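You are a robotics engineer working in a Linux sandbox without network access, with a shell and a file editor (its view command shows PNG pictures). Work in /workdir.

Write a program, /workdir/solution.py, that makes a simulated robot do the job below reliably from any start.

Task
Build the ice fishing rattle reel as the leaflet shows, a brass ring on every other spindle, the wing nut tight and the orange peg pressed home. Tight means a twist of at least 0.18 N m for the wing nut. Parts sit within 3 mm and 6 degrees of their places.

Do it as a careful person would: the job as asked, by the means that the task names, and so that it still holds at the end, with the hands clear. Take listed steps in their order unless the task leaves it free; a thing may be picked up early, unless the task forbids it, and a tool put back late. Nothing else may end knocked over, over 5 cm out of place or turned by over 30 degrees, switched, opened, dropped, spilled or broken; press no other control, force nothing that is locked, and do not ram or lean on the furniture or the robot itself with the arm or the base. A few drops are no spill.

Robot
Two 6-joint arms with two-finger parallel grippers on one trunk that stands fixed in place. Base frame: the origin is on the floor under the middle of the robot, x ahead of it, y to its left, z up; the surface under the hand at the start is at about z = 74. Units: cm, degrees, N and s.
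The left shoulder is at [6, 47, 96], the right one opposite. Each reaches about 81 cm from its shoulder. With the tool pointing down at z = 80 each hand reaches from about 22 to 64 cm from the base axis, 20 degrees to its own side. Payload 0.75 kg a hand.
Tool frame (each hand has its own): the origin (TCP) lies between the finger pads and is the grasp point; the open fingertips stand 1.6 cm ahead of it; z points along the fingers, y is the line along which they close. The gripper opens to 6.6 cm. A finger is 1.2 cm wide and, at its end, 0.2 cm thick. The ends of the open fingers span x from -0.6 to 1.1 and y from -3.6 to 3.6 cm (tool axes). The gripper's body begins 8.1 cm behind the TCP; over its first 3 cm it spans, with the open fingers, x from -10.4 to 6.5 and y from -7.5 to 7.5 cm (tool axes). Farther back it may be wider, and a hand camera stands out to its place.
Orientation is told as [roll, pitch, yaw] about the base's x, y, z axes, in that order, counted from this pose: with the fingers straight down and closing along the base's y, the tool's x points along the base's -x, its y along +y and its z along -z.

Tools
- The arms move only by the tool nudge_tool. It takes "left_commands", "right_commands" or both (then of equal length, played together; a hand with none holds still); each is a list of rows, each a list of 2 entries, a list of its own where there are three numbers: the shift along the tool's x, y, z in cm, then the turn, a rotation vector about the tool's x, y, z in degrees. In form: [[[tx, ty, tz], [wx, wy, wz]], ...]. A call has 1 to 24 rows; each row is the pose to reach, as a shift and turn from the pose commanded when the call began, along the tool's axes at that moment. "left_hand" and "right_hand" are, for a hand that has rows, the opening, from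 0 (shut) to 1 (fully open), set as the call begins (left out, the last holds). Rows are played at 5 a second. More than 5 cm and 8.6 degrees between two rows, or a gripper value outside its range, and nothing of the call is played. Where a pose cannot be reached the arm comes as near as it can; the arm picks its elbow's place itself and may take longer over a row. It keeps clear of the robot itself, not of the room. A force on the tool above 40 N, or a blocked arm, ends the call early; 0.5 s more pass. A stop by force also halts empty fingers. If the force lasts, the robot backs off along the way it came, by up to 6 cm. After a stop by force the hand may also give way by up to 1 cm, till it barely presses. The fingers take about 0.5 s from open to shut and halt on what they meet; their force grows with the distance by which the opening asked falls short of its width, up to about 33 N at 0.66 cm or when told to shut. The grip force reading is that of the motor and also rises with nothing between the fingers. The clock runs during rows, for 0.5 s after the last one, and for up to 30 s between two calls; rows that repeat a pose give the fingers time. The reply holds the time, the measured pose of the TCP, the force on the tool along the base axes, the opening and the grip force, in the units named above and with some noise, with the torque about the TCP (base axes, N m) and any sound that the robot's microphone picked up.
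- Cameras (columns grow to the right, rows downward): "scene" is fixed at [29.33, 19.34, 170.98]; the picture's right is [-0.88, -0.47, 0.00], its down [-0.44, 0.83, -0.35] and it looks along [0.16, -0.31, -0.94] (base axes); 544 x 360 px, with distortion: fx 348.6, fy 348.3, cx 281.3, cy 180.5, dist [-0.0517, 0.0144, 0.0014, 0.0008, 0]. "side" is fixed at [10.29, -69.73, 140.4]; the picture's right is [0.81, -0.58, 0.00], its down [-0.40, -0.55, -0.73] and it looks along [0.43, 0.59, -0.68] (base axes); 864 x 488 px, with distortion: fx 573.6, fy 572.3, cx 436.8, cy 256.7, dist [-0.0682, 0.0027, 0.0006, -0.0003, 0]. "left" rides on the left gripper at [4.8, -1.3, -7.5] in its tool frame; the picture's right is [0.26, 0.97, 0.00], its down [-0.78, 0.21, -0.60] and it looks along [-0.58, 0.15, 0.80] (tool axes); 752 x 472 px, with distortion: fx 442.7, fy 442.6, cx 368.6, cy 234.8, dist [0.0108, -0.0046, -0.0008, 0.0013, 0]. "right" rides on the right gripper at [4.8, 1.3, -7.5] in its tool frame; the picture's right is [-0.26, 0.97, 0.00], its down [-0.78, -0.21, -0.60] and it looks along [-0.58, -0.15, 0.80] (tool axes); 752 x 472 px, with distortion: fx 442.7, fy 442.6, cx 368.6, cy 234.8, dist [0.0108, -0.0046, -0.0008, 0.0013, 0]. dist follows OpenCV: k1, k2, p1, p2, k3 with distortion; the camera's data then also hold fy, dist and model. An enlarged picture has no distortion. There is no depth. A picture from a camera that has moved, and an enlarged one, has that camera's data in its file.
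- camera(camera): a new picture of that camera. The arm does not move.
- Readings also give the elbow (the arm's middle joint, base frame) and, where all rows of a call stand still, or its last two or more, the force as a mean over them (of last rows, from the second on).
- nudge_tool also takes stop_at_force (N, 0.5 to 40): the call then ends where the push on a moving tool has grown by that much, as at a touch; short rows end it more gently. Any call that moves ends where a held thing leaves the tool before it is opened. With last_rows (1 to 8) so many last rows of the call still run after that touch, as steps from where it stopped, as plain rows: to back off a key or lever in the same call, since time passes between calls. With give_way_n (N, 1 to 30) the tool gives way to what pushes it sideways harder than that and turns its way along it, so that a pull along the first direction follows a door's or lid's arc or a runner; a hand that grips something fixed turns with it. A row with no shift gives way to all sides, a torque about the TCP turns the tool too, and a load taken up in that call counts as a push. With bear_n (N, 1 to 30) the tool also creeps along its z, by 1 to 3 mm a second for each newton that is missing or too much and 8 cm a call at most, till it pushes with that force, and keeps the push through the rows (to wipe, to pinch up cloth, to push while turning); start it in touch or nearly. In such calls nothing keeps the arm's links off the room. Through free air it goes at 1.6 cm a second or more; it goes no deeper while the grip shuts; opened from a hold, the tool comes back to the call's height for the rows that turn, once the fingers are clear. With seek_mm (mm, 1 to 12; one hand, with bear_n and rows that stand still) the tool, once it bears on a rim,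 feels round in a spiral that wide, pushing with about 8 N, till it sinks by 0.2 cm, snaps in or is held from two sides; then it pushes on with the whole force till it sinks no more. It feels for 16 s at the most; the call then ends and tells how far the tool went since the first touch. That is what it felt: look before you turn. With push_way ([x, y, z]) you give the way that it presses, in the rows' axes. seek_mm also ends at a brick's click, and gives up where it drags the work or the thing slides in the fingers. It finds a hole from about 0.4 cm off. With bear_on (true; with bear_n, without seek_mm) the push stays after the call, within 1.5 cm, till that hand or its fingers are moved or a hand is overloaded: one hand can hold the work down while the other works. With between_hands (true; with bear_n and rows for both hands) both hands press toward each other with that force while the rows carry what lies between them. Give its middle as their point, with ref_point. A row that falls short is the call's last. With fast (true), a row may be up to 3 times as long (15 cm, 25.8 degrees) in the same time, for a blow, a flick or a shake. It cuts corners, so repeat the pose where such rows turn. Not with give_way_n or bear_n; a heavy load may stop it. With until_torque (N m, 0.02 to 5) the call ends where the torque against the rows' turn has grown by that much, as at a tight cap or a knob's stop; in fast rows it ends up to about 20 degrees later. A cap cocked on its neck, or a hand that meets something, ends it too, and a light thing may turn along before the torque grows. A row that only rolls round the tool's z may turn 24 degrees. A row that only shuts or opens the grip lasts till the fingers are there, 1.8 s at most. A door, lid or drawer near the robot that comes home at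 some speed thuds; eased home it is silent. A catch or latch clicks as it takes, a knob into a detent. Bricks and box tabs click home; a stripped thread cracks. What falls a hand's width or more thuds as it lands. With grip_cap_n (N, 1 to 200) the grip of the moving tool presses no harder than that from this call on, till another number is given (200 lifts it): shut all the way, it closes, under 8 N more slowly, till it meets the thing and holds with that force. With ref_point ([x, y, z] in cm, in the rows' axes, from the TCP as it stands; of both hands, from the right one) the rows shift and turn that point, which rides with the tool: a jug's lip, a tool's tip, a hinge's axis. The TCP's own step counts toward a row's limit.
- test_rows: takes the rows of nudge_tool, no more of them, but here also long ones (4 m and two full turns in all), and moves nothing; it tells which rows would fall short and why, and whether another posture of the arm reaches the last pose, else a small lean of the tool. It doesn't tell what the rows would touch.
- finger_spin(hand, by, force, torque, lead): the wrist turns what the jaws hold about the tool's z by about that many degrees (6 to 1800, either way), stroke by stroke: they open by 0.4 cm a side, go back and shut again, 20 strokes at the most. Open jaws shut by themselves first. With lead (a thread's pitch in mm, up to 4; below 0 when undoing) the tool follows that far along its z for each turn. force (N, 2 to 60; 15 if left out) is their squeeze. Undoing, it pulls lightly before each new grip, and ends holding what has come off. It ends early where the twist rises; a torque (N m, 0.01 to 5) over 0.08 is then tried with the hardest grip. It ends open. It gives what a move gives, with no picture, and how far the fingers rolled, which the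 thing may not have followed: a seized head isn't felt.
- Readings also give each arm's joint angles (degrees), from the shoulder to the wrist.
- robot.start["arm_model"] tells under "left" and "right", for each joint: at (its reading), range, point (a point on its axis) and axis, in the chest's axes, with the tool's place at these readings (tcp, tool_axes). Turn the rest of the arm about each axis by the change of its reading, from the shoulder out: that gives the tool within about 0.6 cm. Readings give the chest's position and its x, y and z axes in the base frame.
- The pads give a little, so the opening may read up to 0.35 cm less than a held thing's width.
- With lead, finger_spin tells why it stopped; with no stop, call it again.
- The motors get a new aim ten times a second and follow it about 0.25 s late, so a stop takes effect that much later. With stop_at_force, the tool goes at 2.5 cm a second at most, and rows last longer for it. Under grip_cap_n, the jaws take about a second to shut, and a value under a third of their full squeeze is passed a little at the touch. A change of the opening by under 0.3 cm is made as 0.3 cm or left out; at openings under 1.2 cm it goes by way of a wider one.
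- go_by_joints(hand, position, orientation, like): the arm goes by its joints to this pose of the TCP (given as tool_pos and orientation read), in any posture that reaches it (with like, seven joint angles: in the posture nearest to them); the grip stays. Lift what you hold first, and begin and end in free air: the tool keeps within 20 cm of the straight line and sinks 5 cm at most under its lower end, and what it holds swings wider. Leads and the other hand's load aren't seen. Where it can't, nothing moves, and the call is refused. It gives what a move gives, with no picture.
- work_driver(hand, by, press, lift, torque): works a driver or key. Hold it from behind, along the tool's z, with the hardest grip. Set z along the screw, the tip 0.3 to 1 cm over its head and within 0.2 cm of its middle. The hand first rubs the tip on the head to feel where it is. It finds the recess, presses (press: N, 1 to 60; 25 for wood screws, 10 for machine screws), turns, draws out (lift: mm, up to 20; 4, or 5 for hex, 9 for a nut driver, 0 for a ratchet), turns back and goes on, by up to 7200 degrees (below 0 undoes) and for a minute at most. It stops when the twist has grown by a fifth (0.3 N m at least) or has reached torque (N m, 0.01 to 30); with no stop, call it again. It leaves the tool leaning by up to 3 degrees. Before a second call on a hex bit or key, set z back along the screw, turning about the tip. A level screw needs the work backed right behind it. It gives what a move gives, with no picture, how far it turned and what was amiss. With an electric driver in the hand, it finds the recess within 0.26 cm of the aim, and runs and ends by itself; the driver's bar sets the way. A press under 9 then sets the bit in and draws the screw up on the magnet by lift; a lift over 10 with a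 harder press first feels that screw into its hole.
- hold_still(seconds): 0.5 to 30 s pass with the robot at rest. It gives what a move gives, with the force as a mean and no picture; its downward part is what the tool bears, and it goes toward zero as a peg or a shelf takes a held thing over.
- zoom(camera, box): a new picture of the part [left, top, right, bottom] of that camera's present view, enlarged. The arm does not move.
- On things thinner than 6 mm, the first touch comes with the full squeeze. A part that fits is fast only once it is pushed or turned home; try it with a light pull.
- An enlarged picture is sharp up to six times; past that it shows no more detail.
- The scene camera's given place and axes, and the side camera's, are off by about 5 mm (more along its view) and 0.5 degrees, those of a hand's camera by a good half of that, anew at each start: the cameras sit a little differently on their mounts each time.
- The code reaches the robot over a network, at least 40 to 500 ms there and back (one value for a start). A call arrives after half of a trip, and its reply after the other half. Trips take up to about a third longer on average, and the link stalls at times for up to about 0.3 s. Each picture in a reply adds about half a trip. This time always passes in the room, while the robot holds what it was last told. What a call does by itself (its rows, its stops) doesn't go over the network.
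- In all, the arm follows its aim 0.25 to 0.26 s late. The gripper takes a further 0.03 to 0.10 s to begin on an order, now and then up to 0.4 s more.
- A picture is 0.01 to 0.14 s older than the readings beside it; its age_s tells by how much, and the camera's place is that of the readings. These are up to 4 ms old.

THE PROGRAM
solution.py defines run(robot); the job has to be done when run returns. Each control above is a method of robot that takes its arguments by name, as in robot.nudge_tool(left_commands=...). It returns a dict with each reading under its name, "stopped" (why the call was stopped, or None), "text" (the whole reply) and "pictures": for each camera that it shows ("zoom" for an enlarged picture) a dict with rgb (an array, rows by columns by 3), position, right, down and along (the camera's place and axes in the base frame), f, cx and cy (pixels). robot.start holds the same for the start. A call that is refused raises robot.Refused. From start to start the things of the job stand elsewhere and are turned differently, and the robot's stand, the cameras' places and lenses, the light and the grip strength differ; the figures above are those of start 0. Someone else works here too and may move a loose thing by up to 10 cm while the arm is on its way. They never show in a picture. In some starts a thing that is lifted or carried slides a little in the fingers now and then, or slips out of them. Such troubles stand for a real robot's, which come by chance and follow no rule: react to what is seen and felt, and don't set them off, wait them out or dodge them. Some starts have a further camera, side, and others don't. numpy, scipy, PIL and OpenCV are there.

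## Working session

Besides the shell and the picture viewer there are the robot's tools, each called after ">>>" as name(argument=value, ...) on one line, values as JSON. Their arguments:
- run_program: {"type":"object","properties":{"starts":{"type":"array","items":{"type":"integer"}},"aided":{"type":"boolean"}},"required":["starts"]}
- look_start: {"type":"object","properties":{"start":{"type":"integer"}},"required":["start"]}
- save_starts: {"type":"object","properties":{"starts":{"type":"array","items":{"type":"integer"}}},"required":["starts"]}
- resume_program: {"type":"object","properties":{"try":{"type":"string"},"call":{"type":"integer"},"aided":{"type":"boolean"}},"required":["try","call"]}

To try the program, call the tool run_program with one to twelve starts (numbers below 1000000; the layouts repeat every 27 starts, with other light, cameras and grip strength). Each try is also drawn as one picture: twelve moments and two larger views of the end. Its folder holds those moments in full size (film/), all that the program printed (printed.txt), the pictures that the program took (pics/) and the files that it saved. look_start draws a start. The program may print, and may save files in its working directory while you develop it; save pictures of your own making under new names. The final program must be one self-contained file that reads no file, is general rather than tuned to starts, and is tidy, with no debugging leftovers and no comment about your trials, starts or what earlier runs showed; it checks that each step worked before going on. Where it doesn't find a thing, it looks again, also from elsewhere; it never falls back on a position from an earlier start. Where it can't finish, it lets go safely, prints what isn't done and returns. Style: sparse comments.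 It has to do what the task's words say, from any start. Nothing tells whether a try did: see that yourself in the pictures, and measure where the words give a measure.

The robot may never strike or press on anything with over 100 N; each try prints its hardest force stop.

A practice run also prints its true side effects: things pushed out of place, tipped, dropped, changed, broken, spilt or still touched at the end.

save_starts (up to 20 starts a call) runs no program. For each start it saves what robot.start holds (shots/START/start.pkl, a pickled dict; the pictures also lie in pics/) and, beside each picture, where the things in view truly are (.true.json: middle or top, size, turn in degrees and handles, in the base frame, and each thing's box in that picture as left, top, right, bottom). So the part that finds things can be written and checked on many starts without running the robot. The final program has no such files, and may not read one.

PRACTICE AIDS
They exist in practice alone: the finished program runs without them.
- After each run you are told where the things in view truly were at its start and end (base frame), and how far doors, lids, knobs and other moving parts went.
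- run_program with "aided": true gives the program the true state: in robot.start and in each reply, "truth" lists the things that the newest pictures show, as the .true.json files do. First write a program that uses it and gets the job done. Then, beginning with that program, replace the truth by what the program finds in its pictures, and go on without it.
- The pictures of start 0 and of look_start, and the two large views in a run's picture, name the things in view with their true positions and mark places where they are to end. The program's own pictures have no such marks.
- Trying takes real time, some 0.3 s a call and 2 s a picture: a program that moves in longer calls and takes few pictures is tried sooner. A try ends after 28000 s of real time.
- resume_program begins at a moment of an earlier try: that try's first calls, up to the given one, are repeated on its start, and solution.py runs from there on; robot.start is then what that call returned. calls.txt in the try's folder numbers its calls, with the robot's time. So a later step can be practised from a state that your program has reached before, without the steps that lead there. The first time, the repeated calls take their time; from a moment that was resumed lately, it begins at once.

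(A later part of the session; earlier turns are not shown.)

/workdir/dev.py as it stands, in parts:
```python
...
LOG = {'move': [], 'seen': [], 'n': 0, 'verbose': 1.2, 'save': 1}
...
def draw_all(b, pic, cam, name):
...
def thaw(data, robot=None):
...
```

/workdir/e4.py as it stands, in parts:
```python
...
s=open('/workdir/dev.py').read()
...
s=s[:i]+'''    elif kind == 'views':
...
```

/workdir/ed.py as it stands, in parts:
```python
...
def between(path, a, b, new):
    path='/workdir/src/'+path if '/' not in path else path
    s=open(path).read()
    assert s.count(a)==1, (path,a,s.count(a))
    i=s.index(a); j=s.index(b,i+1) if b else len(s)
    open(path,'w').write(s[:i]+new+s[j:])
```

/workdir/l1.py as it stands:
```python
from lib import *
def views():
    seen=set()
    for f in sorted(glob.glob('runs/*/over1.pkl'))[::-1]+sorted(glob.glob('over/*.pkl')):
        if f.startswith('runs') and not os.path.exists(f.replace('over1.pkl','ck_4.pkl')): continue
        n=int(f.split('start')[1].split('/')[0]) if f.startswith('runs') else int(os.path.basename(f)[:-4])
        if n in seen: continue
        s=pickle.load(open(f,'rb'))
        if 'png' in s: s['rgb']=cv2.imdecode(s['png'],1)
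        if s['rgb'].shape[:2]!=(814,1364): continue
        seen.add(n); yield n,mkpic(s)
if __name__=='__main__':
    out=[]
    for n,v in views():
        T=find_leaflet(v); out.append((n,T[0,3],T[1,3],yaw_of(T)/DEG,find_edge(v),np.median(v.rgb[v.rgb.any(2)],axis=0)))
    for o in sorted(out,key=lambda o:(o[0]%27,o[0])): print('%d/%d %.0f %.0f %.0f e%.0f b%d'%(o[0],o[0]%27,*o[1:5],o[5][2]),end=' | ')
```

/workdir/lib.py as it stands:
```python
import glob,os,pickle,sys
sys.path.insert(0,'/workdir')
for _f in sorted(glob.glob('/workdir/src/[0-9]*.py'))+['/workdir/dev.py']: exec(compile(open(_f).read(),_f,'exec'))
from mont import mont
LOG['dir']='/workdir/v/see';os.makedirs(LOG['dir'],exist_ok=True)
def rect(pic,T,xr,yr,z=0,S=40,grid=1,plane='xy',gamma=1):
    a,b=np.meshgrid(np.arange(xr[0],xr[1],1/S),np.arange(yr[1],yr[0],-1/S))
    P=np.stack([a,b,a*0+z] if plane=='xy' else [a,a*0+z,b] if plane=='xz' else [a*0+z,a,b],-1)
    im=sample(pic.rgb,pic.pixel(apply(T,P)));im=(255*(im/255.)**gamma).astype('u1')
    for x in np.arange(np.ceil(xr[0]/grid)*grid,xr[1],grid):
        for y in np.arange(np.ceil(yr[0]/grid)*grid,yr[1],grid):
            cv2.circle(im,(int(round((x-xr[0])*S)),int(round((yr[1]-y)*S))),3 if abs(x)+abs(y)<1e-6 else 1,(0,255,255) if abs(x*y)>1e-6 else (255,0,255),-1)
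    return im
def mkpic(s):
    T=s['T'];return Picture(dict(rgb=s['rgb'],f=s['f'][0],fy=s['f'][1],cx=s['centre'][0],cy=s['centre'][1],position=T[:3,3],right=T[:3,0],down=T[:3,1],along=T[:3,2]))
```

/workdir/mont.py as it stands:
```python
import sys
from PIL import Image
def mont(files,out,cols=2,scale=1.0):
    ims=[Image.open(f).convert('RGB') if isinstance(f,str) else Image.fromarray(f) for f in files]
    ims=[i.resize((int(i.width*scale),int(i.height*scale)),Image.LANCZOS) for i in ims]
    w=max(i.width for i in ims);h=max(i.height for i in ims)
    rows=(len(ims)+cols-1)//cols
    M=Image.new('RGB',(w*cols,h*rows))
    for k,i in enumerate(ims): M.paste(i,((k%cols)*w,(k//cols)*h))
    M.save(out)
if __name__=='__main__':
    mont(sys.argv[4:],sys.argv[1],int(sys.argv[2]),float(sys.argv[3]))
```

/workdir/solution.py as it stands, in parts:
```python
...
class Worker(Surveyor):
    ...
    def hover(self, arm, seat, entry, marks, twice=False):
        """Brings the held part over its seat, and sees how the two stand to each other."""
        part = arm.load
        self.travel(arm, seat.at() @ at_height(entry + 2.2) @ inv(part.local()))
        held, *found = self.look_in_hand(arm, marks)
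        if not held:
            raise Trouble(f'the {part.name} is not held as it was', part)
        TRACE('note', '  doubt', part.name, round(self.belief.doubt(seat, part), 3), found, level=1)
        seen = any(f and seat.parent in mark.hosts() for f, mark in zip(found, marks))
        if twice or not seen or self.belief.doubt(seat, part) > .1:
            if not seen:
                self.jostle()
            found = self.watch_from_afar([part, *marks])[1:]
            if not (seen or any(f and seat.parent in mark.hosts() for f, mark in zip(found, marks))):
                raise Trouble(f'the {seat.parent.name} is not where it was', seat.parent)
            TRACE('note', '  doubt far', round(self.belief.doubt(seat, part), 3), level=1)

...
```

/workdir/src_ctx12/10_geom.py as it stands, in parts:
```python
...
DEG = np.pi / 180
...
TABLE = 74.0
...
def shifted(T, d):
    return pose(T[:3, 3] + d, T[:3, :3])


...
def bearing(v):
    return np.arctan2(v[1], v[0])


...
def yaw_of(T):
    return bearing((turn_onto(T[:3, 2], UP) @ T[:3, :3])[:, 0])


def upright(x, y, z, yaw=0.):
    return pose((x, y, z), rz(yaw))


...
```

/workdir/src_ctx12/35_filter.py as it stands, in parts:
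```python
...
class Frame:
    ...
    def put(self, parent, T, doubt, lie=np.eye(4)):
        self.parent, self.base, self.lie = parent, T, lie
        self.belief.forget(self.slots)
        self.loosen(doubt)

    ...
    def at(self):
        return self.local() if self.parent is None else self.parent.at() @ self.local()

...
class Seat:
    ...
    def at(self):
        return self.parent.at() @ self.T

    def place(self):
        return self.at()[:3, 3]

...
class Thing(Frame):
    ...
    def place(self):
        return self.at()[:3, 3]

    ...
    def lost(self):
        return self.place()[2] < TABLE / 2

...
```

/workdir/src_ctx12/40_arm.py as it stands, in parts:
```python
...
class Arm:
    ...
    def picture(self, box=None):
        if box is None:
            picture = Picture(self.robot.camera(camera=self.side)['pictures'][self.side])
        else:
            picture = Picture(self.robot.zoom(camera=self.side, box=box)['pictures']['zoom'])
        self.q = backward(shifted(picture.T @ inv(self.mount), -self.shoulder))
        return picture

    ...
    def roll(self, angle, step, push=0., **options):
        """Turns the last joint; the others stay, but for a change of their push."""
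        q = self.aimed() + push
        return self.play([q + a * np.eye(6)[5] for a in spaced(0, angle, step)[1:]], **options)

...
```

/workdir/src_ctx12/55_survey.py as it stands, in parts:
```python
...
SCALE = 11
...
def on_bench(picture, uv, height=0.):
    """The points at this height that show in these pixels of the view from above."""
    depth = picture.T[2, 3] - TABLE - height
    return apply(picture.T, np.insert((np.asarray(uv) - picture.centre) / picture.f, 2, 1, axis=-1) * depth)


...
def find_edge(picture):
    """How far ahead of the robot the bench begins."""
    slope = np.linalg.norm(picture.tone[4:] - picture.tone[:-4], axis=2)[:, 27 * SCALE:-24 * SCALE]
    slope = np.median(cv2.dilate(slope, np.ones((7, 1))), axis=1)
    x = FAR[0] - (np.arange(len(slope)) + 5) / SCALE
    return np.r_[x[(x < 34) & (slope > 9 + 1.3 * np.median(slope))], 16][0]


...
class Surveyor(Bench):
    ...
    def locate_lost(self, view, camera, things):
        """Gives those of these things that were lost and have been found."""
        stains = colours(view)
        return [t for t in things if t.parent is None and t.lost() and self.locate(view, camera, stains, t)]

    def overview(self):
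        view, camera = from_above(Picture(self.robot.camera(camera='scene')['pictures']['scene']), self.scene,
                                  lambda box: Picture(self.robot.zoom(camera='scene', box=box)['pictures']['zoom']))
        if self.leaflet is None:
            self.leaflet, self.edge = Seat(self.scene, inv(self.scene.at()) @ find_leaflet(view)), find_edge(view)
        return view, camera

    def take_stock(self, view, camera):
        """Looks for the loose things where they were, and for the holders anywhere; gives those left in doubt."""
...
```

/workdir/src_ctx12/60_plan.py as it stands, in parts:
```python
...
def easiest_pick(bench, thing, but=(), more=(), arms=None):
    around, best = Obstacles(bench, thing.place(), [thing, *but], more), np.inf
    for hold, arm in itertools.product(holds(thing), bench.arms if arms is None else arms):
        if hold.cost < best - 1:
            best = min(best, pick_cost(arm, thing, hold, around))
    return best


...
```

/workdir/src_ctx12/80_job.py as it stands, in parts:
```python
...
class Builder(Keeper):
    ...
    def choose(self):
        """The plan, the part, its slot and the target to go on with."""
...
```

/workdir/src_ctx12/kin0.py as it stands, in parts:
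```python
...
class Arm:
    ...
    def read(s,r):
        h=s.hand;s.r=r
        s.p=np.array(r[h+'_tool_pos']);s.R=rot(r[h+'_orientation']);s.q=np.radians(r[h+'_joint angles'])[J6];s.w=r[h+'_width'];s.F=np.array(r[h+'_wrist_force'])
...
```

```bash
cd /workdir; sed -i "s#glob.glob('over/\*.pkl')#glob.glob('over/[0-9]*.pkl')#" l1.py; python l1.py
```

```text
27/0 72 -13 -2 e27 b147 | 324/0 71 -13 -1 e26 b111 | 351/0 72 -13 -1 e27 b134 | 405/0 71 -13 -2 e27 b118 | 28/1 63 -0 6 e20 b108 | 325/1 64 -1 6 e22 b123 | 352/1 63 -0 6 e20 b127 | 379/1 64 1 6 e20 b118 | 29/2 71 3 2 e21 b146 | 326/2 70 4 2 e20 b151 | 353/2 71 5 2 e21 b151 | 30/3 65 1 0 e22 b157 | 327/3 64 -1 0 e20 b117 | 354/3 64 -1 0 e20 b112 | 31/4 70 10 6 e21 b148 | 328/4 71 8 5 e22 b140 | 355/4 70 8 6 e21 b138 | 32/5 74 14 -7 e26 b175 | 329/5 75 14 -7 e27 b134 | 356/5 73 14 -7 e25 b148 | 33/6 63 -4 -5 e21 b139 | 330/6 63 -3 -5 e21 b130 | 357/6 61 -2 -4 e19 b117 | 384/6 62 -2 -5 e20 b125 | 34/7 63 -3 -2 e20 b127 | 331/7 63 -1 -1 e19 b129 | 358/7 65 -1 -1 e21 b138 | 35/8 64 13 1 e21 b144 | 332/8 64 11 1 e21 b120 | 359/8 65 13 2 e22 b125 | 36/9 64 2 6 e21 b130 | 333/9 65 5 6 e21 b133 | 360/9 63 4 7 e20 b129 | 37/10 67 19 -8 e20 b98 | 334/10 70 20 -8 e23 b141 | 361/10 68 19 -8 e22 b123 | 38/11 69 31 6 e21 b140 | 335/11 70 32 6 e21 b140 | 362/11 69 31 6 e20 b127 | 282/12 61 -12 -7 e19 b114 | 309/12 61 -13 -7 e20 b129 | 336/12 62 -13 -7 e20 b109 | 363/12 62 -14 -7 e20 b98 | 283/13 69 -5 1 e22 b142 | 310/13 70 -5 1 e22 b158 | 337/13 69 -5 1 e21 b134 | 364/13 68 -5 1 e21 b122 | 284/14 64 5 -3 e20 b131 | 311/14 63 5 -3 e20 b152 | 338/14 64 5 -3 e20 b129 | 365/14 64 5 -2 e21 b145 | 285/15 70 -1 -1 e21 b124 | 312/15 70 0 -0 e21 b144 | 339/15 69 -1 -1 e21 b123 | 366/15 69 -0 -1 e21 b98 | 286/16 70 1 1 e22 b105 | 313/16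 69 1 2 e21 b126 | 340/16 68 2 2 e20 b138 | 367/16 69 2 1 e21 b114 | 287/17 70 5 3 e21 b112 | 314/17 70 6 3 e21 b120 | 341/17 70 4 3 e21 b123 | 368/17 71 5 3 e23 b159 | 288/18 70 17 1 e21 b118 | 315/18 70 18 0 e21 b142 | 342/18 70 17 0 e22 b122 | 369/18 70 17 1 e22 b136 | 289/19 67 0 1 e21 b126 | 316/19 67 -1 2 e21 b147 | 343/19 66 0 2 e21 b125 | 370/19 66 -1 2 e20 b135 | 290/20 70 6 -1 e22 b168 | 317/20 68 5 -1 e21 b115 | 344/20 69 6 -1 e22 b151 | 371/20 70 5 -0 e22 b124 | 291/21 65 -2 4 e22 b115 | 318/21 65 -3 5 e20 b153 | 345/21 66 -2 5 e21 b136 | 372/21 65 -2 5 e21 b142 | 292/22 74 -15 -1 e26 b140 | 319/22 74 -14 -1 e26 b123 | 346/22 74 -15 -1 e26 b86 | 373/22 73 -14 -0 e26 b117 | 400/22 74 -13 -1 e27 b128 | 293/23 66 10 2 e22 b154 | 320/23 67 11 1 e22 b131 | 347/23 66 12 2 e22 b125 | 401/23 66 11 1 e22 b119 | 294/24 69 12 12 e22 b152 | 321/24 68 12 12 e21 b175 | 348/24 68 13 12 e21 b124 | 402/24 68 13 12 e21 b157 | 295/25 66 -9 7 e21 b124 | 322/25 67 -10 8 e22 b128 | 349/25 65 -10 7 e21 b143 | 403/25 66 -11 7 e21 b136 | 323/26 78 15 8 e33 b146 | 350/26 76 15 8 e31 b100 | 377/26 33 -11 -1 e32 b130 | 404/26 75 17 8 e30 b141 | 
```

```bash
cd /workdir; cat > l2.py <<'E'
from l1 import *
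def foot_of(picture, paper):
    paper = cv2.morphologyEx(paper.astype('u1'), cv2.MORPH_CLOSE, np.ones((7, 7)))
    paper = cv2.morphologyEx(paper, cv2.MORPH_OPEN, np.ones((5, 5)))
    for outline in cv2.findContours(paper, cv2.RETR_EXTERNAL, cv2.CHAIN_APPROX_SIMPLE)[0]:
        if cv2.contourArea(outline) > 60 * SCALE ** 2:
            corners = on_bench(picture, cv2.approxPolyDP(cv2.convexHull(outline), .8 * SCALE, True)[:, 0])
            yield max(zip(corners, np.roll(corners, -1, axis=0)), key=lambda side: side[1][1] - side[0][1])
for n,v in views():
    if n not in (377,32,321,290,346,323,335,363): continue
    blue = cv2.blur(v.rgb[..., 2], (3, 3)); far = blue[:len(blue) // 3]
    print(n, np.median(blue[blue>0]), np.percentile(far,[50,90,95,99]))
    for level in np.linspace(np.median(blue[blue > 0]), np.percentile(far, 99), 10)[1:-1]:
        print('  %.0f'%level, *['(%.0f %.0f %.0f L%.1f)'%(*(a+b)[:2]/2,bearing(b-a)/DEG-90,np.linalg.norm(b-a)) for a,b in foot_of(v,blue>level)])
E
python l2.py
```

```text
377 130.0 [143. 170. 207. 230.]
  141 (31 8 -3 L69.7) (77 15 8 L42.2)
  152 (32 1 -0 L69.1) (77 15 8 L42.1)
  163 (33 -9 -1 L49.8) (77 15 8 L42.2)
  174 (39 -20 -31 L12.4) (77 15 8 L42.1)
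  186 (77 15 8 L42.3)
  197 (79 5 8 L21.9)
  208 (79 5 8 L22.1)
  219
363 98.0 [  0. 162. 167. 171.]
  106 (21 -34 -2 L47.5)
  114 (24 -19 -9 L29.0) (62 -14 -7 L42.6)
  122 (27 -40 -26 L25.1) (62 -14 -7 L42.5)
  130 (62 -14 -7 L42.5)
  139 (62 -14 -7 L42.5)
  147 (62 -14 -8 L42.6)
  155 (62 -17 -7 L37.1)
  163 (64 -9 8 L7.5) (63 -28 -25 L16.4)
346 86.0 [ 81. 129. 149. 159.]
  94 (23 -11 -16 L39.1)
  102 (39 -21 7 L11.4) (27 -47 -10 L21.2) (74 -15 -1 L42.3)
  110 (45 -52 -69 L10.9) (74 -15 -1 L42.4)
  118 (74 -15 -1 L42.3)
  127 (74 -15 -1 L42.2)
  135 (74 -15 -2 L42.1)
  143 (74 -23 -1 L25.1)
  151 (80 -12 -47 L11.5) (74 -31 -5 L9.9)
335 140.0 [146. 222. 230. 238.]
  151 (31 38 -1 L8.3) (22 -55 0 L3.1) (26 6 -13 L42.2) (69 32 6 L42.0)
  162 (30 -25 -9 L32.2) (69 32 6 L41.9)
  173 (69 32 6 L41.8)
  184 (69 32 6 L41.8)
  194 (69 32 6 L41.8)
  205 (70 32 6 L41.8)
  216 (70 32 5 L40.9)
  227 (74 39 -26 L15.8) (72 16 5 L9.9)
323 146.0 [161. 186. 236. 246.]
  157 (33 -3 0 L62.6) (78 15 8 L41.9)
  168 (33 -2 -0 L64.1) (78 15 8 L41.9)
  179 (33 -18 0 L32.6) (78 15 9 L41.8)
  190 (45 -25 -38 L8.3) (78 15 8 L41.8)
  202 (78 15 9 L41.7)
  213 (78 15 7 L42.3)
  224 (79 7 9 L25.5)
  235 (78 20 4 L23.0)
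321 175.0 [168. 239. 255. 255.]
  184 (42 -3 -10 L9.0) (68 12 12 L42.0) (25 -2 -8 L45.8)
  193 (27 -25 -28 L21.7) (68 13 12 L42.0)
  202 (38 -31 -8 L7.5) (49 -41 2 L25.2) (68 13 12 L42.0)
  211 (68 12 12 L41.9)
  219 (68 13 12 L41.9)
  228 (68 13 12 L41.9)
  237 (68 13 12 L41.9)
  246 (67 19 12 L28.2)
290 168.0 [172. 250. 255. 255.]
  178 (22 -27 -0 L61.7) (70 6 -1 L42.4)
  187 (22 -44 -1 L28.2) (70 6 -1 L42.2)
  197 (70 6 -1 L42.4)
  207 (70 6 -1 L42.4)
  216 (70 6 -1 L42.3)
  226 (70 7 -2 L42.4)
  236 (71 6 -2 L41.9)
  245 (71 4 -3 L36.7)
32 174.0 [173. 230. 255. 255.]
  183 (26 -25 0 L66.7) (74 14 -7 L42.2)
  192 (29 -12 -3 L91.9) (74 14 -7 L42.1)
  201 (33 13 1 L10.0) (31 -41 -4 L33.4) (74 14 -7 L42.0)
  210 (74 14 -7 L42.0)
  219 (74 14 -7 L42.0)
  228 (74 14 -7 L42.0)
  237 (74 14 -7 L41.9)
  246 (72 -1 -6 L11.7) (75 20 -8 L29.3)
```

```bash
cd /workdir; cat > /tmp/e.py <<'E'
from ed import *
between('src/55_survey.py','def find_leaflet(picture):','def find_edge(picture):','''def bright_patches(picture):
    """For the large bright patches at many levels of brightness, the two ends of the side that faces the robot."""
    blue = cv2.blur(picture.rgb[..., 2], (3, 3))
    for level in np.linspace(np.median(blue[blue > 0]), np.percentile(blue[:len(blue) // 3], 99.5), 18)[1:-1]:
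        patches = cv2.morphologyEx((blue > level).astype('u1'), cv2.MORPH_CLOSE, np.ones((7, 7)))
        patches = cv2.morphologyEx(patches, cv2.MORPH_OPEN, np.ones((5, 5)))
        for outline in cv2.findContours(patches, cv2.RETR_EXTERNAL, cv2.CHAIN_APPROX_SIMPLE)[0]:
            if cv2.contourArea(outline) > 60 * SCALE ** 2:
                corners = on_bench(picture, cv2.approxPolyDP(cv2.convexHull(outline), .8 * SCALE, True)[:, 0])
                yield max(zip(corners, np.roll(corners, -1, axis=0)), key=lambda side: side[1][1] - side[0][1])


def find_leaflet(picture):
    """The pose of the middle of the leaflet's foot: the side of its length that stays put at the most levels."""
    sides = np.array(list(bright_patches(picture)))
    votes = (np.abs(sides - sides[:, None]).max((2, 3)) < 1).sum(1)
    a, b = sides[np.argmax(votes / (4 + (np.linalg.norm(sides[:, 1] - sides[:, 0], axis=1) - 42) ** 2))]
    return upright(*(a + b)[:2] / 2, TABLE, bearing(b - a) - np.pi / 2)


''')
E
cat ed.py; PYTHONPATH=/workdir python /tmp/e.py; sed -n '/def bright_patches/,/def likely/p' src/55_survey.py; python l1.py
```

```text
def sub(path, old, new, cnt=1):
    path='/workdir/src/'+path if '/' not in path else path
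    s=open(path).read()
    assert s.count(old)>=1, (path, old)
    assert cnt!=1 or s.count(old)==1, ('several', path, old)
    open(path,'w').write(s.replace(old,new))
def between(path, a, b, new):
    path='/workdir/src/'+path if '/' not in path else path
    s=open(path).read()
    assert s.count(a)==1, (path,a,s.count(a))
    i=s.index(a); j=s.index(b,i+1) if b else len(s)
    open(path,'w').write(s[:i]+new+s[j:])
def bright_patches(picture):
    """For the large bright patches at many levels of brightness, the two ends of the side that faces the robot."""
    blue = cv2.blur(picture.rgb[..., 2], (3, 3))
    for level in np.linspace(np.median(blue[blue > 0]), np.percentile(blue[:len(blue) // 3], 99.5), 18)[1:-1]:
        patches = cv2.morphologyEx((blue > level).astype('u1'), cv2.MORPH_CLOSE, np.ones((7, 7)))
        patches = cv2.morphologyEx(patches, cv2.MORPH_OPEN, np.ones((5, 5)))
        for outline in cv2.findContours(patches, cv2.RETR_EXTERNAL, cv2.CHAIN_APPROX_SIMPLE)[0]:
            if cv2.contourArea(outline) > 60 * SCALE ** 2:
                corners = on_bench(picture, cv2.approxPolyDP(cv2.convexHull(outline), .8 * SCALE, True)[:, 0])
                yield max(zip(corners, np.roll(corners, -1, axis=0)), key=lambda side: side[1][1] - side[0][1])


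def find_leaflet(picture):
    """The pose of the middle of the leaflet's foot: the side of its length that stays put at the most levels."""
    sides = np.array(list(bright_patches(picture)))
    votes = (np.abs(sides - sides[:, None]).max((2, 3)) < 1).sum(1)
    a, b = sides[np.argmax(votes / (4 + (np.linalg.norm(sides[:, 1] - sides[:, 0], axis=1) - 42) ** 2))]
    return upright(*(a + b)[:2] / 2, TABLE, bearing(b - a) - np.pi / 2)


def find_edge(picture):
    """How far ahead of the robot the bench begins."""
    slope = np.linalg.norm(picture.tone[4:] - picture.tone[:-4], axis=2)[:, 27 * SCALE:-24 * SCALE]
    slope = np.median(cv2.dilate(slope, np.ones((7, 1))), axis=1)
    x = FAR[0] - (np.arange(len(slope)) + 5) / SCALE
    return np.r_[x[(x < 34) & (slope > 9 + 1.3 * np.median(slope))], 16][0]


def likely_places(picture, stain, shape, period, count):
27/0 72 -13 -2 e27 b147 | 324/0 71 -13 -1 e26 b111 | 351/0 72 -13 -1 e27 b134 | 405/0 72 -13 -2 e27 b118 | 28/1 64 -0 6 e20 b108 | 325/1 64 -1 6 e22 b123 | 352/1 63 -0 6 e20 b127 | 379/1 64 1 6 e20 b118 | 29/2 71 3 2 e21 b146 | 326/2 70 4 2 e20 b151 | 353/2 71 5 2 e21 b151 | 30/3 65 1 0 e22 b157 | 327/3 64 -1 0 e20 b117 | 354/3 64 -1 0 e20 b112 | 31/4 70 10 5 e21 b148 | 328/4 71 9 4 e22 b140 | 355/4 69 9 6 e21 b138 | 32/5 74 14 -7 e26 b175 | 329/5 75 14 -7 e27 b134 | 356/5 73 14 -8 e25 b148 | 33/6 63 -3 -5 e21 b139 | 330/6 63 -3 -4 e21 b130 | 357/6 61 -2 -4 e19 b117 | 384/6 62 -2 -5 e20 b125 | 34/7 63 -3 -2 e20 b127 | 331/7 63 -1 -1 e19 b129 | 358/7 65 -1 -1 e21 b138 | 35/8 64 13 1 e21 b144 | 332/8 65 11 0 e21 b120 | 359/8 65 13 2 e22 b125 | 36/9 65 2 6 e21 b130 | 333/9 65 5 6 e21 b133 | 360/9 63 4 7 e20 b129 | 37/10 68 19 -9 e20 b98 | 334/10 70 20 -7 e23 b141 | 361/10 68 19 -8 e22 b123 | 38/11 69 31 6 e21 b140 | 335/11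 69 32 6 e21 b140 | 362/11 69 31 5 e20 b127 | 282/12 61 -12 -8 e19 b114 | 309/12 61 -13 -8 e20 b129 | 336/12 62 -13 -7 e20 b109 | 363/12 62 -14 -7 e20 b98 | 283/13 69 -5 1 e22 b142 | 310/13 70 -5 0 e22 b158 | 337/13 69 -5 0 e21 b134 | 364/13 69 -4 0 e21 b122 | 284/14 64 5 -3 e20 b131 | 311/14 63 5 -3 e20 b152 | 338/14 64 5 -3 e20 b129 | 365/14 64 5 -2 e21 b145 | 285/15 70 -1 -0 e21 b124 | 312/15 70 0 -0 e21 b144 | 339/15 69 -1 -1 e21 b123 | 366/15 69 -0 -0 e21 b98 | 286/16 70 1 1 e22 b105 | 313/16 69 1 1 e21 b126 | 340/16 68 2 2 e20 b138 | 367/16 69 2 1 e21 b114 | 287/17 70 5 3 e21 b112 | 314/17 70 6 3 e21 b120 | 341/17 70 4 2 e21 b123 | 368/17 71 5 3 e23 b159 | 288/18 70 17 1 e21 b118 | 315/18 70 19 0 e21 b142 | 342/18 71 17 -0 e22 b122 | 369/18 70 17 0 e22 b136 | 289/19 67 0 2 e21 b126 | 316/19 67 -1 2 e21 b147 | 343/19 66 0 2 e21 b125 | 370/19 66 -1 1 e20 b135 | 290/20 71 6 -2 e22 b168 | 317/20 68 5 -1 e21 b115 | 344/20 70 5 -2 e22 b151 | 371/20 70 5 -1 e22 b124 | 291/21 65 -2 4 e22 b115 | 318/21 65 -3 4 e20 b153 | 345/21 66 -2 5 e21 b136 | 372/21 65 -2 4 e21 b142 | 292/22 74 -15 -2 e26 b140 | 319/22 74 -14 -2 e26 b123 | 346/22 74 -15 -1 e26 b86 | 373/22 73 -13 -0 e26 b117 | 400/22 74 -13 -1 e27 b128 | 293/23 66 10 2 e22 b154 | 320/23 67 11 1 e22 b131 | 347/23 66 11 2 e22 b125 | 401/23 66 11 1 e22 b119 | 294/24 69 12 12 e22 b152 | 321/24 68 12 12 e21 b175 | 348/24 68 13 12 e21 b124 | 402/24 68 13 12 e21 b157 | 295/25 66 -9 7 e21 b124 | 322/25 67 -10 7 e22 b128 | 349/25 65 -10 7 e21 b143 | 403/25 66 -11 7 e21 b136 | 323/26 78 15 8 e33 b146 | 350/26 76 15 8 e31 b100 | 377/26 77 15 8 e32 b130 | 404/26 75 17 8 e30 b141 | 
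```

```bash
cd /workdir; for d in runs/0[4-7]*; do f=$d/log.txt; [ -f $f ] || f=$d/printed.txt; n=$(grep -c "slipped out\|not held as" $f); if [ $n -gt 0 ]; then echo "$(basename $d) $(grep -o "the [a-z ]* slipped\|the [a-z ]* is not held" $f | sed 's/the //; s/ slipped//; s/ is not held/?/' | tr '\n' ',') $(grep -c 'is built' $f) $(grep -c 'exp_drop\|DROP' $d/solution.py)"; fi; done | column -c 200; ls -d runs/0[5-7]* | wc -l
```

```text
97bash: column: command not found
```

```bash
cd /workdir; sed -n 1,3p runs/072_start379/calls.txt | cut -c1-200; awk 'NR>255 && NR<300' runs/072_start379/calls.txt | cut -c1-140; ls runs/072_start379/pics | grep -v json | sed -n 70,130p | tr '\n' ' '
```

```text
1 0.9 s go_by_joints
2 4.3 s nudge_tool
3 5.2 s go_by_joints
256 582.4 s zoom
257 586.4 s nudge_tool
258 587.5 s nudge_tool
259 588.9 s nudge_tool
260 590.6 s nudge_tool
261 592.0 s nudge_tool
262 593.6 s nudge_tool
263 595.0 s nudge_tool
264 598.9 s nudge_tool
265 600.5 s nudge_tool
266 602.5 s nudge_tool
267 602.6 s zoom
268 611.7 s nudge_tool
269 617.1 s nudge_tool
270 619.0 s nudge_tool
271 619.1 s zoom
272 621.6 s nudge_tool
273 623.0 s nudge_tool
274 624.6 s nudge_tool
275 628.1 s nudge_tool
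276 628.2 s zoom
277 630.4 s zoom
278 635.9 s nudge_tool
279 636.0 s zoom
280 636.2 s zoom
281 638.4 s nudge_tool
282 639.5 s nudge_tool
283 641.1 s nudge_tool
284 646.5 s nudge_tool
285 647.2 s nudge_tool
286 647.3 s camera
287 647.5 s zoom
288 647.8 s zoom
289 648.0 s zoom
290 648.1 s zoom
291 648.3 s zoom
292 648.5 s zoom
293 654.6 s nudge_tool
294 654.7 s zoom
295 658.9 s nudge_tool
296 659.0 s zoom
297 662.0 s nudge_tool
298 662.0 s camera
299 665.9 s nudge_tool
284_zoom.png 289_left.png 290_zoom.png 302_zoom.png 306_zoom.png 312_zoom.png 313_zoom.png 315_zoom.png 316_zoom.png 322_scene.png 323_zoom.png 324_zoom.png 325_zoom.png 326_zoom.png 327_zoom.png 328_zoom.png 330_zoom.png 332_zoom.png 334_right.png 336_right.png 339_right.png 342_right.png 344_right.png 347_right.png 349_right.png 351_right.png 355_right.png 358_left.png 360_left.png 363_left.png 366_left.png 368_left.png 370_left.png 373_left.png 375_left.png 378_left.png 380_left.png 382_left.png 384_left.png 387_right.png 389_right.png 391_right.png 393_right.png 395_right.png 397_right.png 400_scene.png 401_zoom.png 402_zoom.png 403_zoom.png 404_zoom.png 405_zoom.png 406_zoom.png 408_right.png 410_right.png 413_right.png 415_right.png 417_right.png 421_right.png 423_right.png 425_right.png 428_right.png 
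```

```bash
cd /workdir; for d in runs/0[4-7]*; do f=$d/log.txt; [ -f $f ] || f=$d/printed.txt; n=$(grep -c "slipped out\|not held as" $f); if [ $n -gt 0 ]; then echo -n "$(basename $d | sed s/_start/:/) $(grep -o "the [a-z ]* slipped\|the [a-z ]* is not held" $f | sed 's/the //; s/ slipped//; s/ is not held/?/' | tr '\n' ',') B$(grep -c 'is built' $f) | "; fi; done; echo; cd runs/072_start379/pics; python /workdir/mont.py /workdir/v/a.jpg 4 .45 302_zoom.png 306_zoom.png 312_zoom.png 313_zoom.png 315_zoom.png 316_zoom.png 322_scene.png 330_zoom.png; sed -n 300,323p ../calls.txt | tr '\n' ';'
```

```text
042:28 disc,disc, B1 | 042:29 disc, B0 | 043:27 disc,spacer,disc,disc, B0 | 043:28 disc,disc,spacer,spacer, B0 | 043:29 disc,spacer, B0 | 043:30 disc, B0 | 044:300 spacer,disc, B1 | 044:306 disc,peg, B1 | 044:307 collar?, B0 | 046:304 spacer, B0 | 048:314 wing nut, B0 | 050:317 spacer, B1 | 050:321 disc, B1 | 050:326 wing nut, B1 | 054:333 ring, B1 | 056:342 ring, B1 | 056:344 disc, B1 | 056:346 peg, B1 | 068:352 ring,disc,peg, B1 | 068:361 spacer, B1 | 070:363 disc, B1 | 070:365 disc,disc, B0 | 070:371 ring, B1 | 071:365 disc, B0 | 072:376 wing nut, B1 | 072:379 washer?, B0 | 072:383 spacer,disc, B1 | 072:384 disc, B1 | 072:385 ring, B1 | 073:379 sleeve, B0 | 
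300 665.9 s camera;301 671.6 s nudge_tool;302 672.5 s nudge_tool;303 672.6 s camera;304 691.4 s nudge_tool;305 691.4 s camera;306 696.0 s nudge_tool;307 696.0 s camera;308 703.3 s nudge_tool;309 704.3 s nudge_tool;310 704.3 s camera;311 721.0 s nudge_tool;312 721.0 s camera;313 726.2 s nudge_tool;314 726.3 s camera;315 733.5 s nudge_tool;316 734.6 s nudge_tool;317 734.7 s camera;318 749.5 s nudge_tool;319 753.9 s nudge_tool;320 754.0 s camera;321 760.5 s nudge_tool;322 760.5 s camera;323 768.5 s nudge_tool;
```

View /workdir/v/a.jpg

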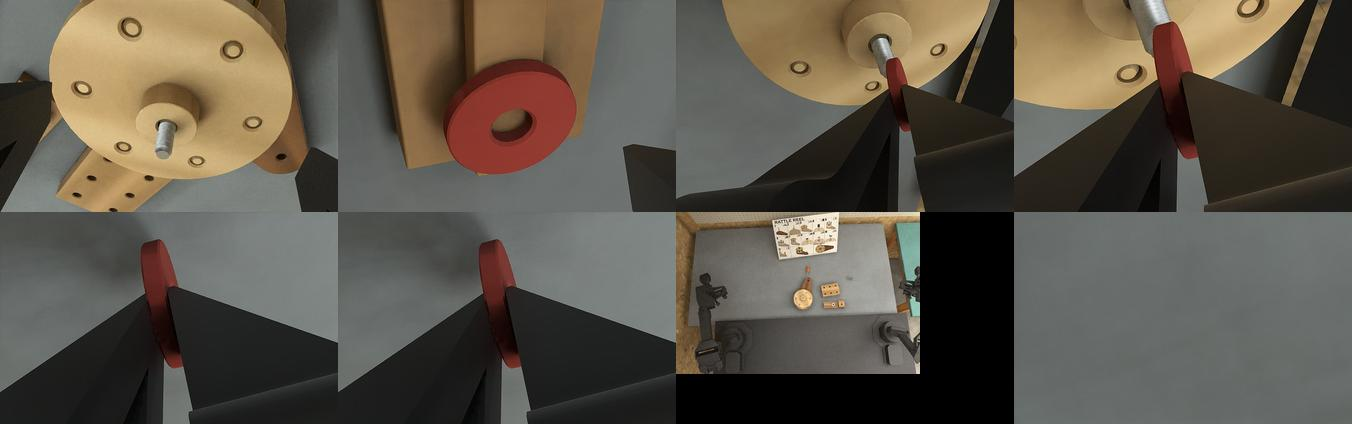

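View /workdir/runs/072_start384/film.png

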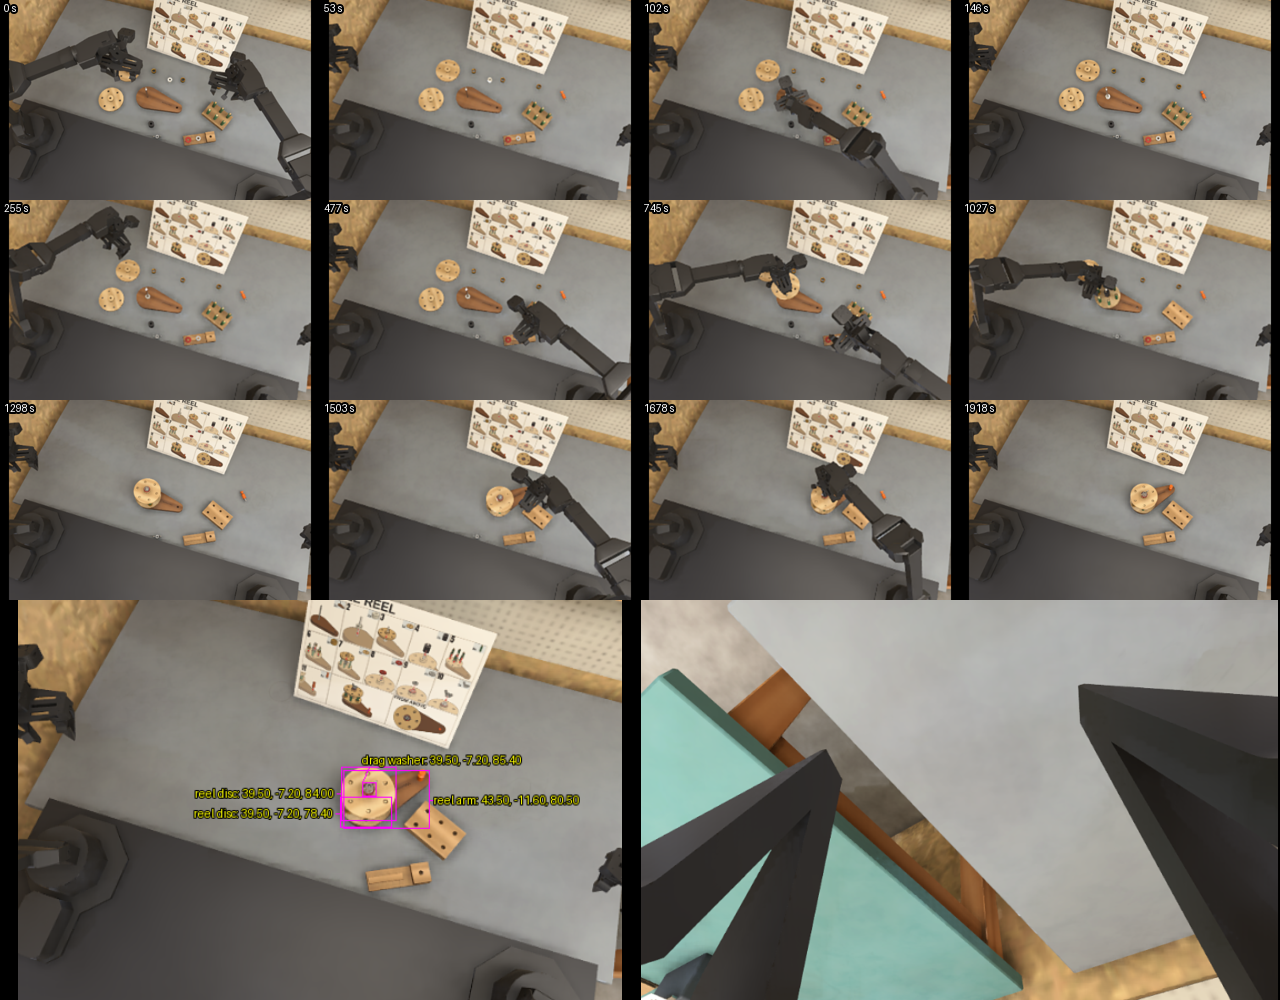

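```bash
cd /workdir; grep -n "wing nut\|SITE\|SHIFT" runs/073_start384/log.txt runs/070_start357/log.txt runs/05*_start330/log.txt | cut -c1-170 | head -20; ck=$(grep "mount wing nut" runs/073_start384/log.txt | head -1 | awk '{print $3}'); cat > t.py <<E
from lib import *
_,_,b=thaw(open('runs/073_start384/ck_$ck.pkl','rb').read())
nut=b.parts['wing nut'][0]; print(nut.place(), yaw_of(nut.at())/DEG, b.edge, b.base.place())
T0=nut.at()
for dx in (1,.5,0,-.5,-1,-1.5):
  for dy in (0,):
    nut.put(None,shifted(T0,[dx,dy,0]),np.zeros(6))
    t=time.time();way,*_=b.choose(); print(dx,LOG['plan'],round(easiest_pick(b,nut),1),round(time.time()-t))
E
python t.py
```

```text
runs/073_start384/log.txt:2:STOCK lost: ['wing nut'] located []
runs/073_start384/log.txt:3:STOCK lost: ['wing nut'] located []
runs/073_start384/log.txt:4:STOCK lost: ['wing nut'] located []
runs/073_start384/log.txt:8:SITE [36.87  9.43] -94 from [36.87  9.43] -94 cost 2.2 tried 1
runs/073_start384/log.txt:9:SHIFT wing nut (20,-1) l tilt 35 w 3.9+1.4 hc 0.2 drop 0 cost 2.7 to [48.73 40.  ] standing
runs/073_start384/log.txt:11:  gripped wing nut 3.72 [-0.03 -0.06  0.05]
runs/073_start384/log.txt:173:== call 287 t 645 pic 58 mount wing nut
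runs/073_start384/log.txt:174:MOUNT wing nut (49,40) l tilt 10 w 3.9+1.4 hc 0.0 drop 0 cost 0.7
runs/073_start384/log.txt:176:  gripped wing nut 3.7 [ 0.01 -0.15 -0.1 ]
runs/073_start384/log.txt:177:  doubt wing nut 0.046 [np.True_, np.True_]
runs/073_start384/log.txt:182:  doubt wing nut 0.045 [np.True_, np.True_]
runs/073_start384/log.txt:186:  seated wing nut [0.   0.02 0.08] 0.4
runs/073_start384/log.txt:237:SHIFT peg (49,-36) r tilt 90 w 1.6+1.4 hc 0.5 drop 0 cost 0.6 to [ 48.73 -36.  ] lying
runs/070_start357/log.txt:5:SITE [36.51  9.41] -94 from [36.51  9.41] -94 cost 2.4 tried 1
runs/070_start357/log.txt:6:SHIFT wing nut (20,-1) l tilt 35 w 3.9+1.4 hc 0.2 drop 0 cost 3.6 to [48.36 40.  ] standing
runs/070_start357/log.txt:8:  gripped wing nut 3.7 [-0.13  0.03  0.13]
runs/070_start357/log.txt:170:== call 279 t 640 pic 58 mount wing nut
runs/070_start357/log.txt:171:MOUNT wing nut (48,40) l tilt 10 w 3.9+1.4 hc 0.0 drop 0 cost 0.7
runs/070_start357/log.txt:173:  gripped wing nut 3.7 [-0.01 -0.07 -0.02]
runs/070_start357/log.txt:174:  doubt wing nut 0.042 [np.True_, np.True_]
[48.69 40.07 74.  ] 170.7826437073578 19.727272727272734 [36.93  9.46 73.98]
1 wing nut (50,40) l tilt 10 w 3.9+1.4 hc 0.0 drop 0 cost 0.7 0.4 0
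0.5 wing nut (49,40) l tilt 10 w 3.9+1.4 hc 0.0 drop 0 cost 0.7 0.4 0
0 wing nut (49,40) l tilt 10 w 3.9+1.4 hc 0.0 drop 0 cost 0.7 0.4 0
-0.5 wing nut (48,40) l tilt 10 w 3.9+1.4 hc 0.0 drop 0 cost 0.7 0.4 0
-1 wing nut (48,40) l tilt 10 w 3.9+1.4 hc 0.0 drop 0 cost 0.7 0.4 0
-1.5 wing nut (47,40) l tilt 10 w 3.9+1.4 hc 0.0 drop 0 cost 0.7 0.4 0
```

```bash
cd /workdir; cat > l3.py <<'E'
from lib import *
def load(f):
    d=json.load(open(f));d['rgb']=cv2.imread(f[:-5]+'.png')[...,::-1];return d
class Replay:
    def __init__(s,run):
        fs=[f for f in sorted(glob.glob(run+'/pics/*.json')) if 'true' not in f and not os.path.basename(f).startswith('000')]
        i=next(i for i,f in enumerate(fs) if 'scene' in f); s.fs=fs[i:]
    def camera(s,camera): return {'pictures':{'scene':load(s.fs.pop(0))}}
    def zoom(s,camera,box): return {'pictures':{'zoom':load(s.fs.pop(0))}}
if __name__=='__main__':
    _,_,b=thaw(open(sys.argv[1],'rb').read())
    b.robot=Replay(sys.argv[2]); LOG['verbose']=1.5
    ov=b.overview(); b.take_stock(*ov); b.locate_lost(*ov,b.things)
    draw_all(b,*ov,'v/a.jpg'); print([t.name for t in b.things if t.lost()])
E
python l3.py runs/073_start384/ck_4.pkl runs/072_start384 | grep -v "seen\|MISS" | tail -22
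```

```text
     ring [21.12 -0.62] 0.18 0.58
     ring [51.68 11.49] 0.78 0.54
     ring [ 51.14 -21.36] 0.86 0.51
     ring [49.44 -3.82] 0.85 0.58
     ring [ 53.11 -21.45] 0.85 0.52
     ring [51.41 -3.73] 0.86 0.57
     ring [51.51 11.46] 0.89 0.82
     ring [ 52.68 -21.63] 0.88 0.84
     ring [21.12 -0.62] 0.18 0.58
     ring [51.68 11.49] 0.8 0.52
     ring [ 51.14 -21.36] 0.86 0.52
     ring [ 53.11 -21.45] 0.86 0.53
     ring [20.89 -0.77] 0.19 0.64
     ring [51.51 11.46] 0.89 0.82
     ring [21.12 -0.62] 0.18 0.57
     ring [51.68 11.49] 0.79 0.53
     ring [49.8  10.86] 0.85 0.5
     ring [20.89 -0.77] 0.19 0.64
     wing nut [20.94 -0.57] 0.25 0.78
     wing nut [20.96 -0.74] 0.15 0.66
     wing nut [20.96 -0.38] 0.15 0.57
['wing nut']
```

View /workdir/v/a.jpg

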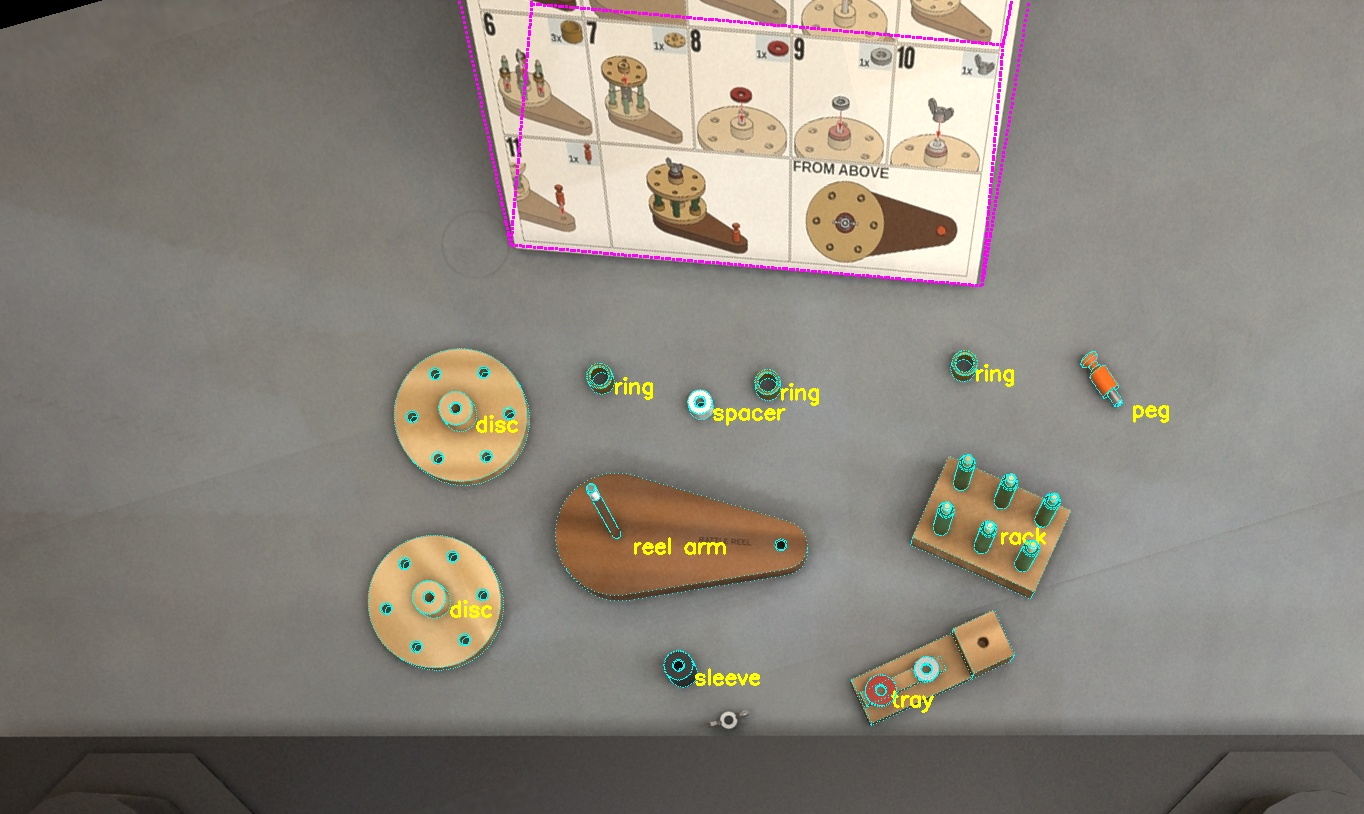

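```bash
cd /workdir; grep -h "gripped" runs/0[4-7]*/log.txt | awk '{w=$(NF-3); for(i=1;i<=NF;i++) if ($i ~ /^[0-9.]+$/) {w=$i; break}; if (w<1.0) print $2,$3,w}' | sort | uniq -c | head; grep -h "gripped washer\|gripped collar" runs/07*/log.txt | awk '{print $2,$3}' | sort | uniq -c | sort -k2,2 -k3,3n | awk '{printf "%s %s x%s; ",$2,$3,$1}'; cat exp_drop.py
```

```text
      2 collar 0.0 0.0
      1 disc 0.0 0.0
     33 reel arm 0.7
     16 reel arm 0.71
     24 reel arm 0.72
      9 reel arm 0.73
      2 reel arm 0.74
      3 ring 0.0 0.0
      1 sleeve 0.0 0.0
      1 spacer 0.0 0.0
collar 2.01 x1; collar 2.02 x1; collar 2.04 x6; collar 2.05 x2; collar 2.06 x2; collar 2.07 x1; washer 2.57 x1; washer 2.58 x1; washer 2.59 x1; washer 2.61 x2; washer 2.62 x1; washer 2.66 x1; washer 2.67 x1; washer 2.68 x1; washer 2.69 x2; washer 2.7 x2; P_DROP = {'default': .3, 'spindle': .12, 'ring': .2}
plain_hover, plain_lineup, plain_travel = Worker.hover, Worker.line_up, Worker.travel
DROP = {'rng': None, 'done': set()}
def fall(arm, where):
    part = arm.load
    print(f'DROP {part.name} {where}', part.place())
    arm.load = None
    arm.grip(min(arm.width + 1.2, 6.6)); arm.grip(0)
    part.lose()
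    raise Trouble(f'the {part.name} was dropped {where}')
def hover(self, arm, seat, entry, marks, twice=False):
    rng = DROP['rng'] = DROP['rng'] or np.random.default_rng(int(abs(arm.first.T[0, 3]) * 1e5))
    part = arm.load
    if part.slots[0] not in DROP['done']:
        DROP['done'].add(part.slots[0])
        if rng.random() < P_DROP.get(part.name, P_DROP['default']):
            r = rng.choice([.15, 1., 4.], p=[.45, .25, .3])
            d = np.r_[rng.normal(size=2) * r, 0]
            T = shifted(seat.at() @ at_height(entry + 2.2) @ inv(part.local()), d)
            if r > .5: T = aloft(T, arm.hang(T))
            if strain(arm, T) < np.inf:
                self.travel(arm, T)
                fall(arm, f'at {d[:2]}')
    return plain_hover(self, arm, seat, entry, marks, twice)
Worker.hover = hover
LOG['keep']=14
```

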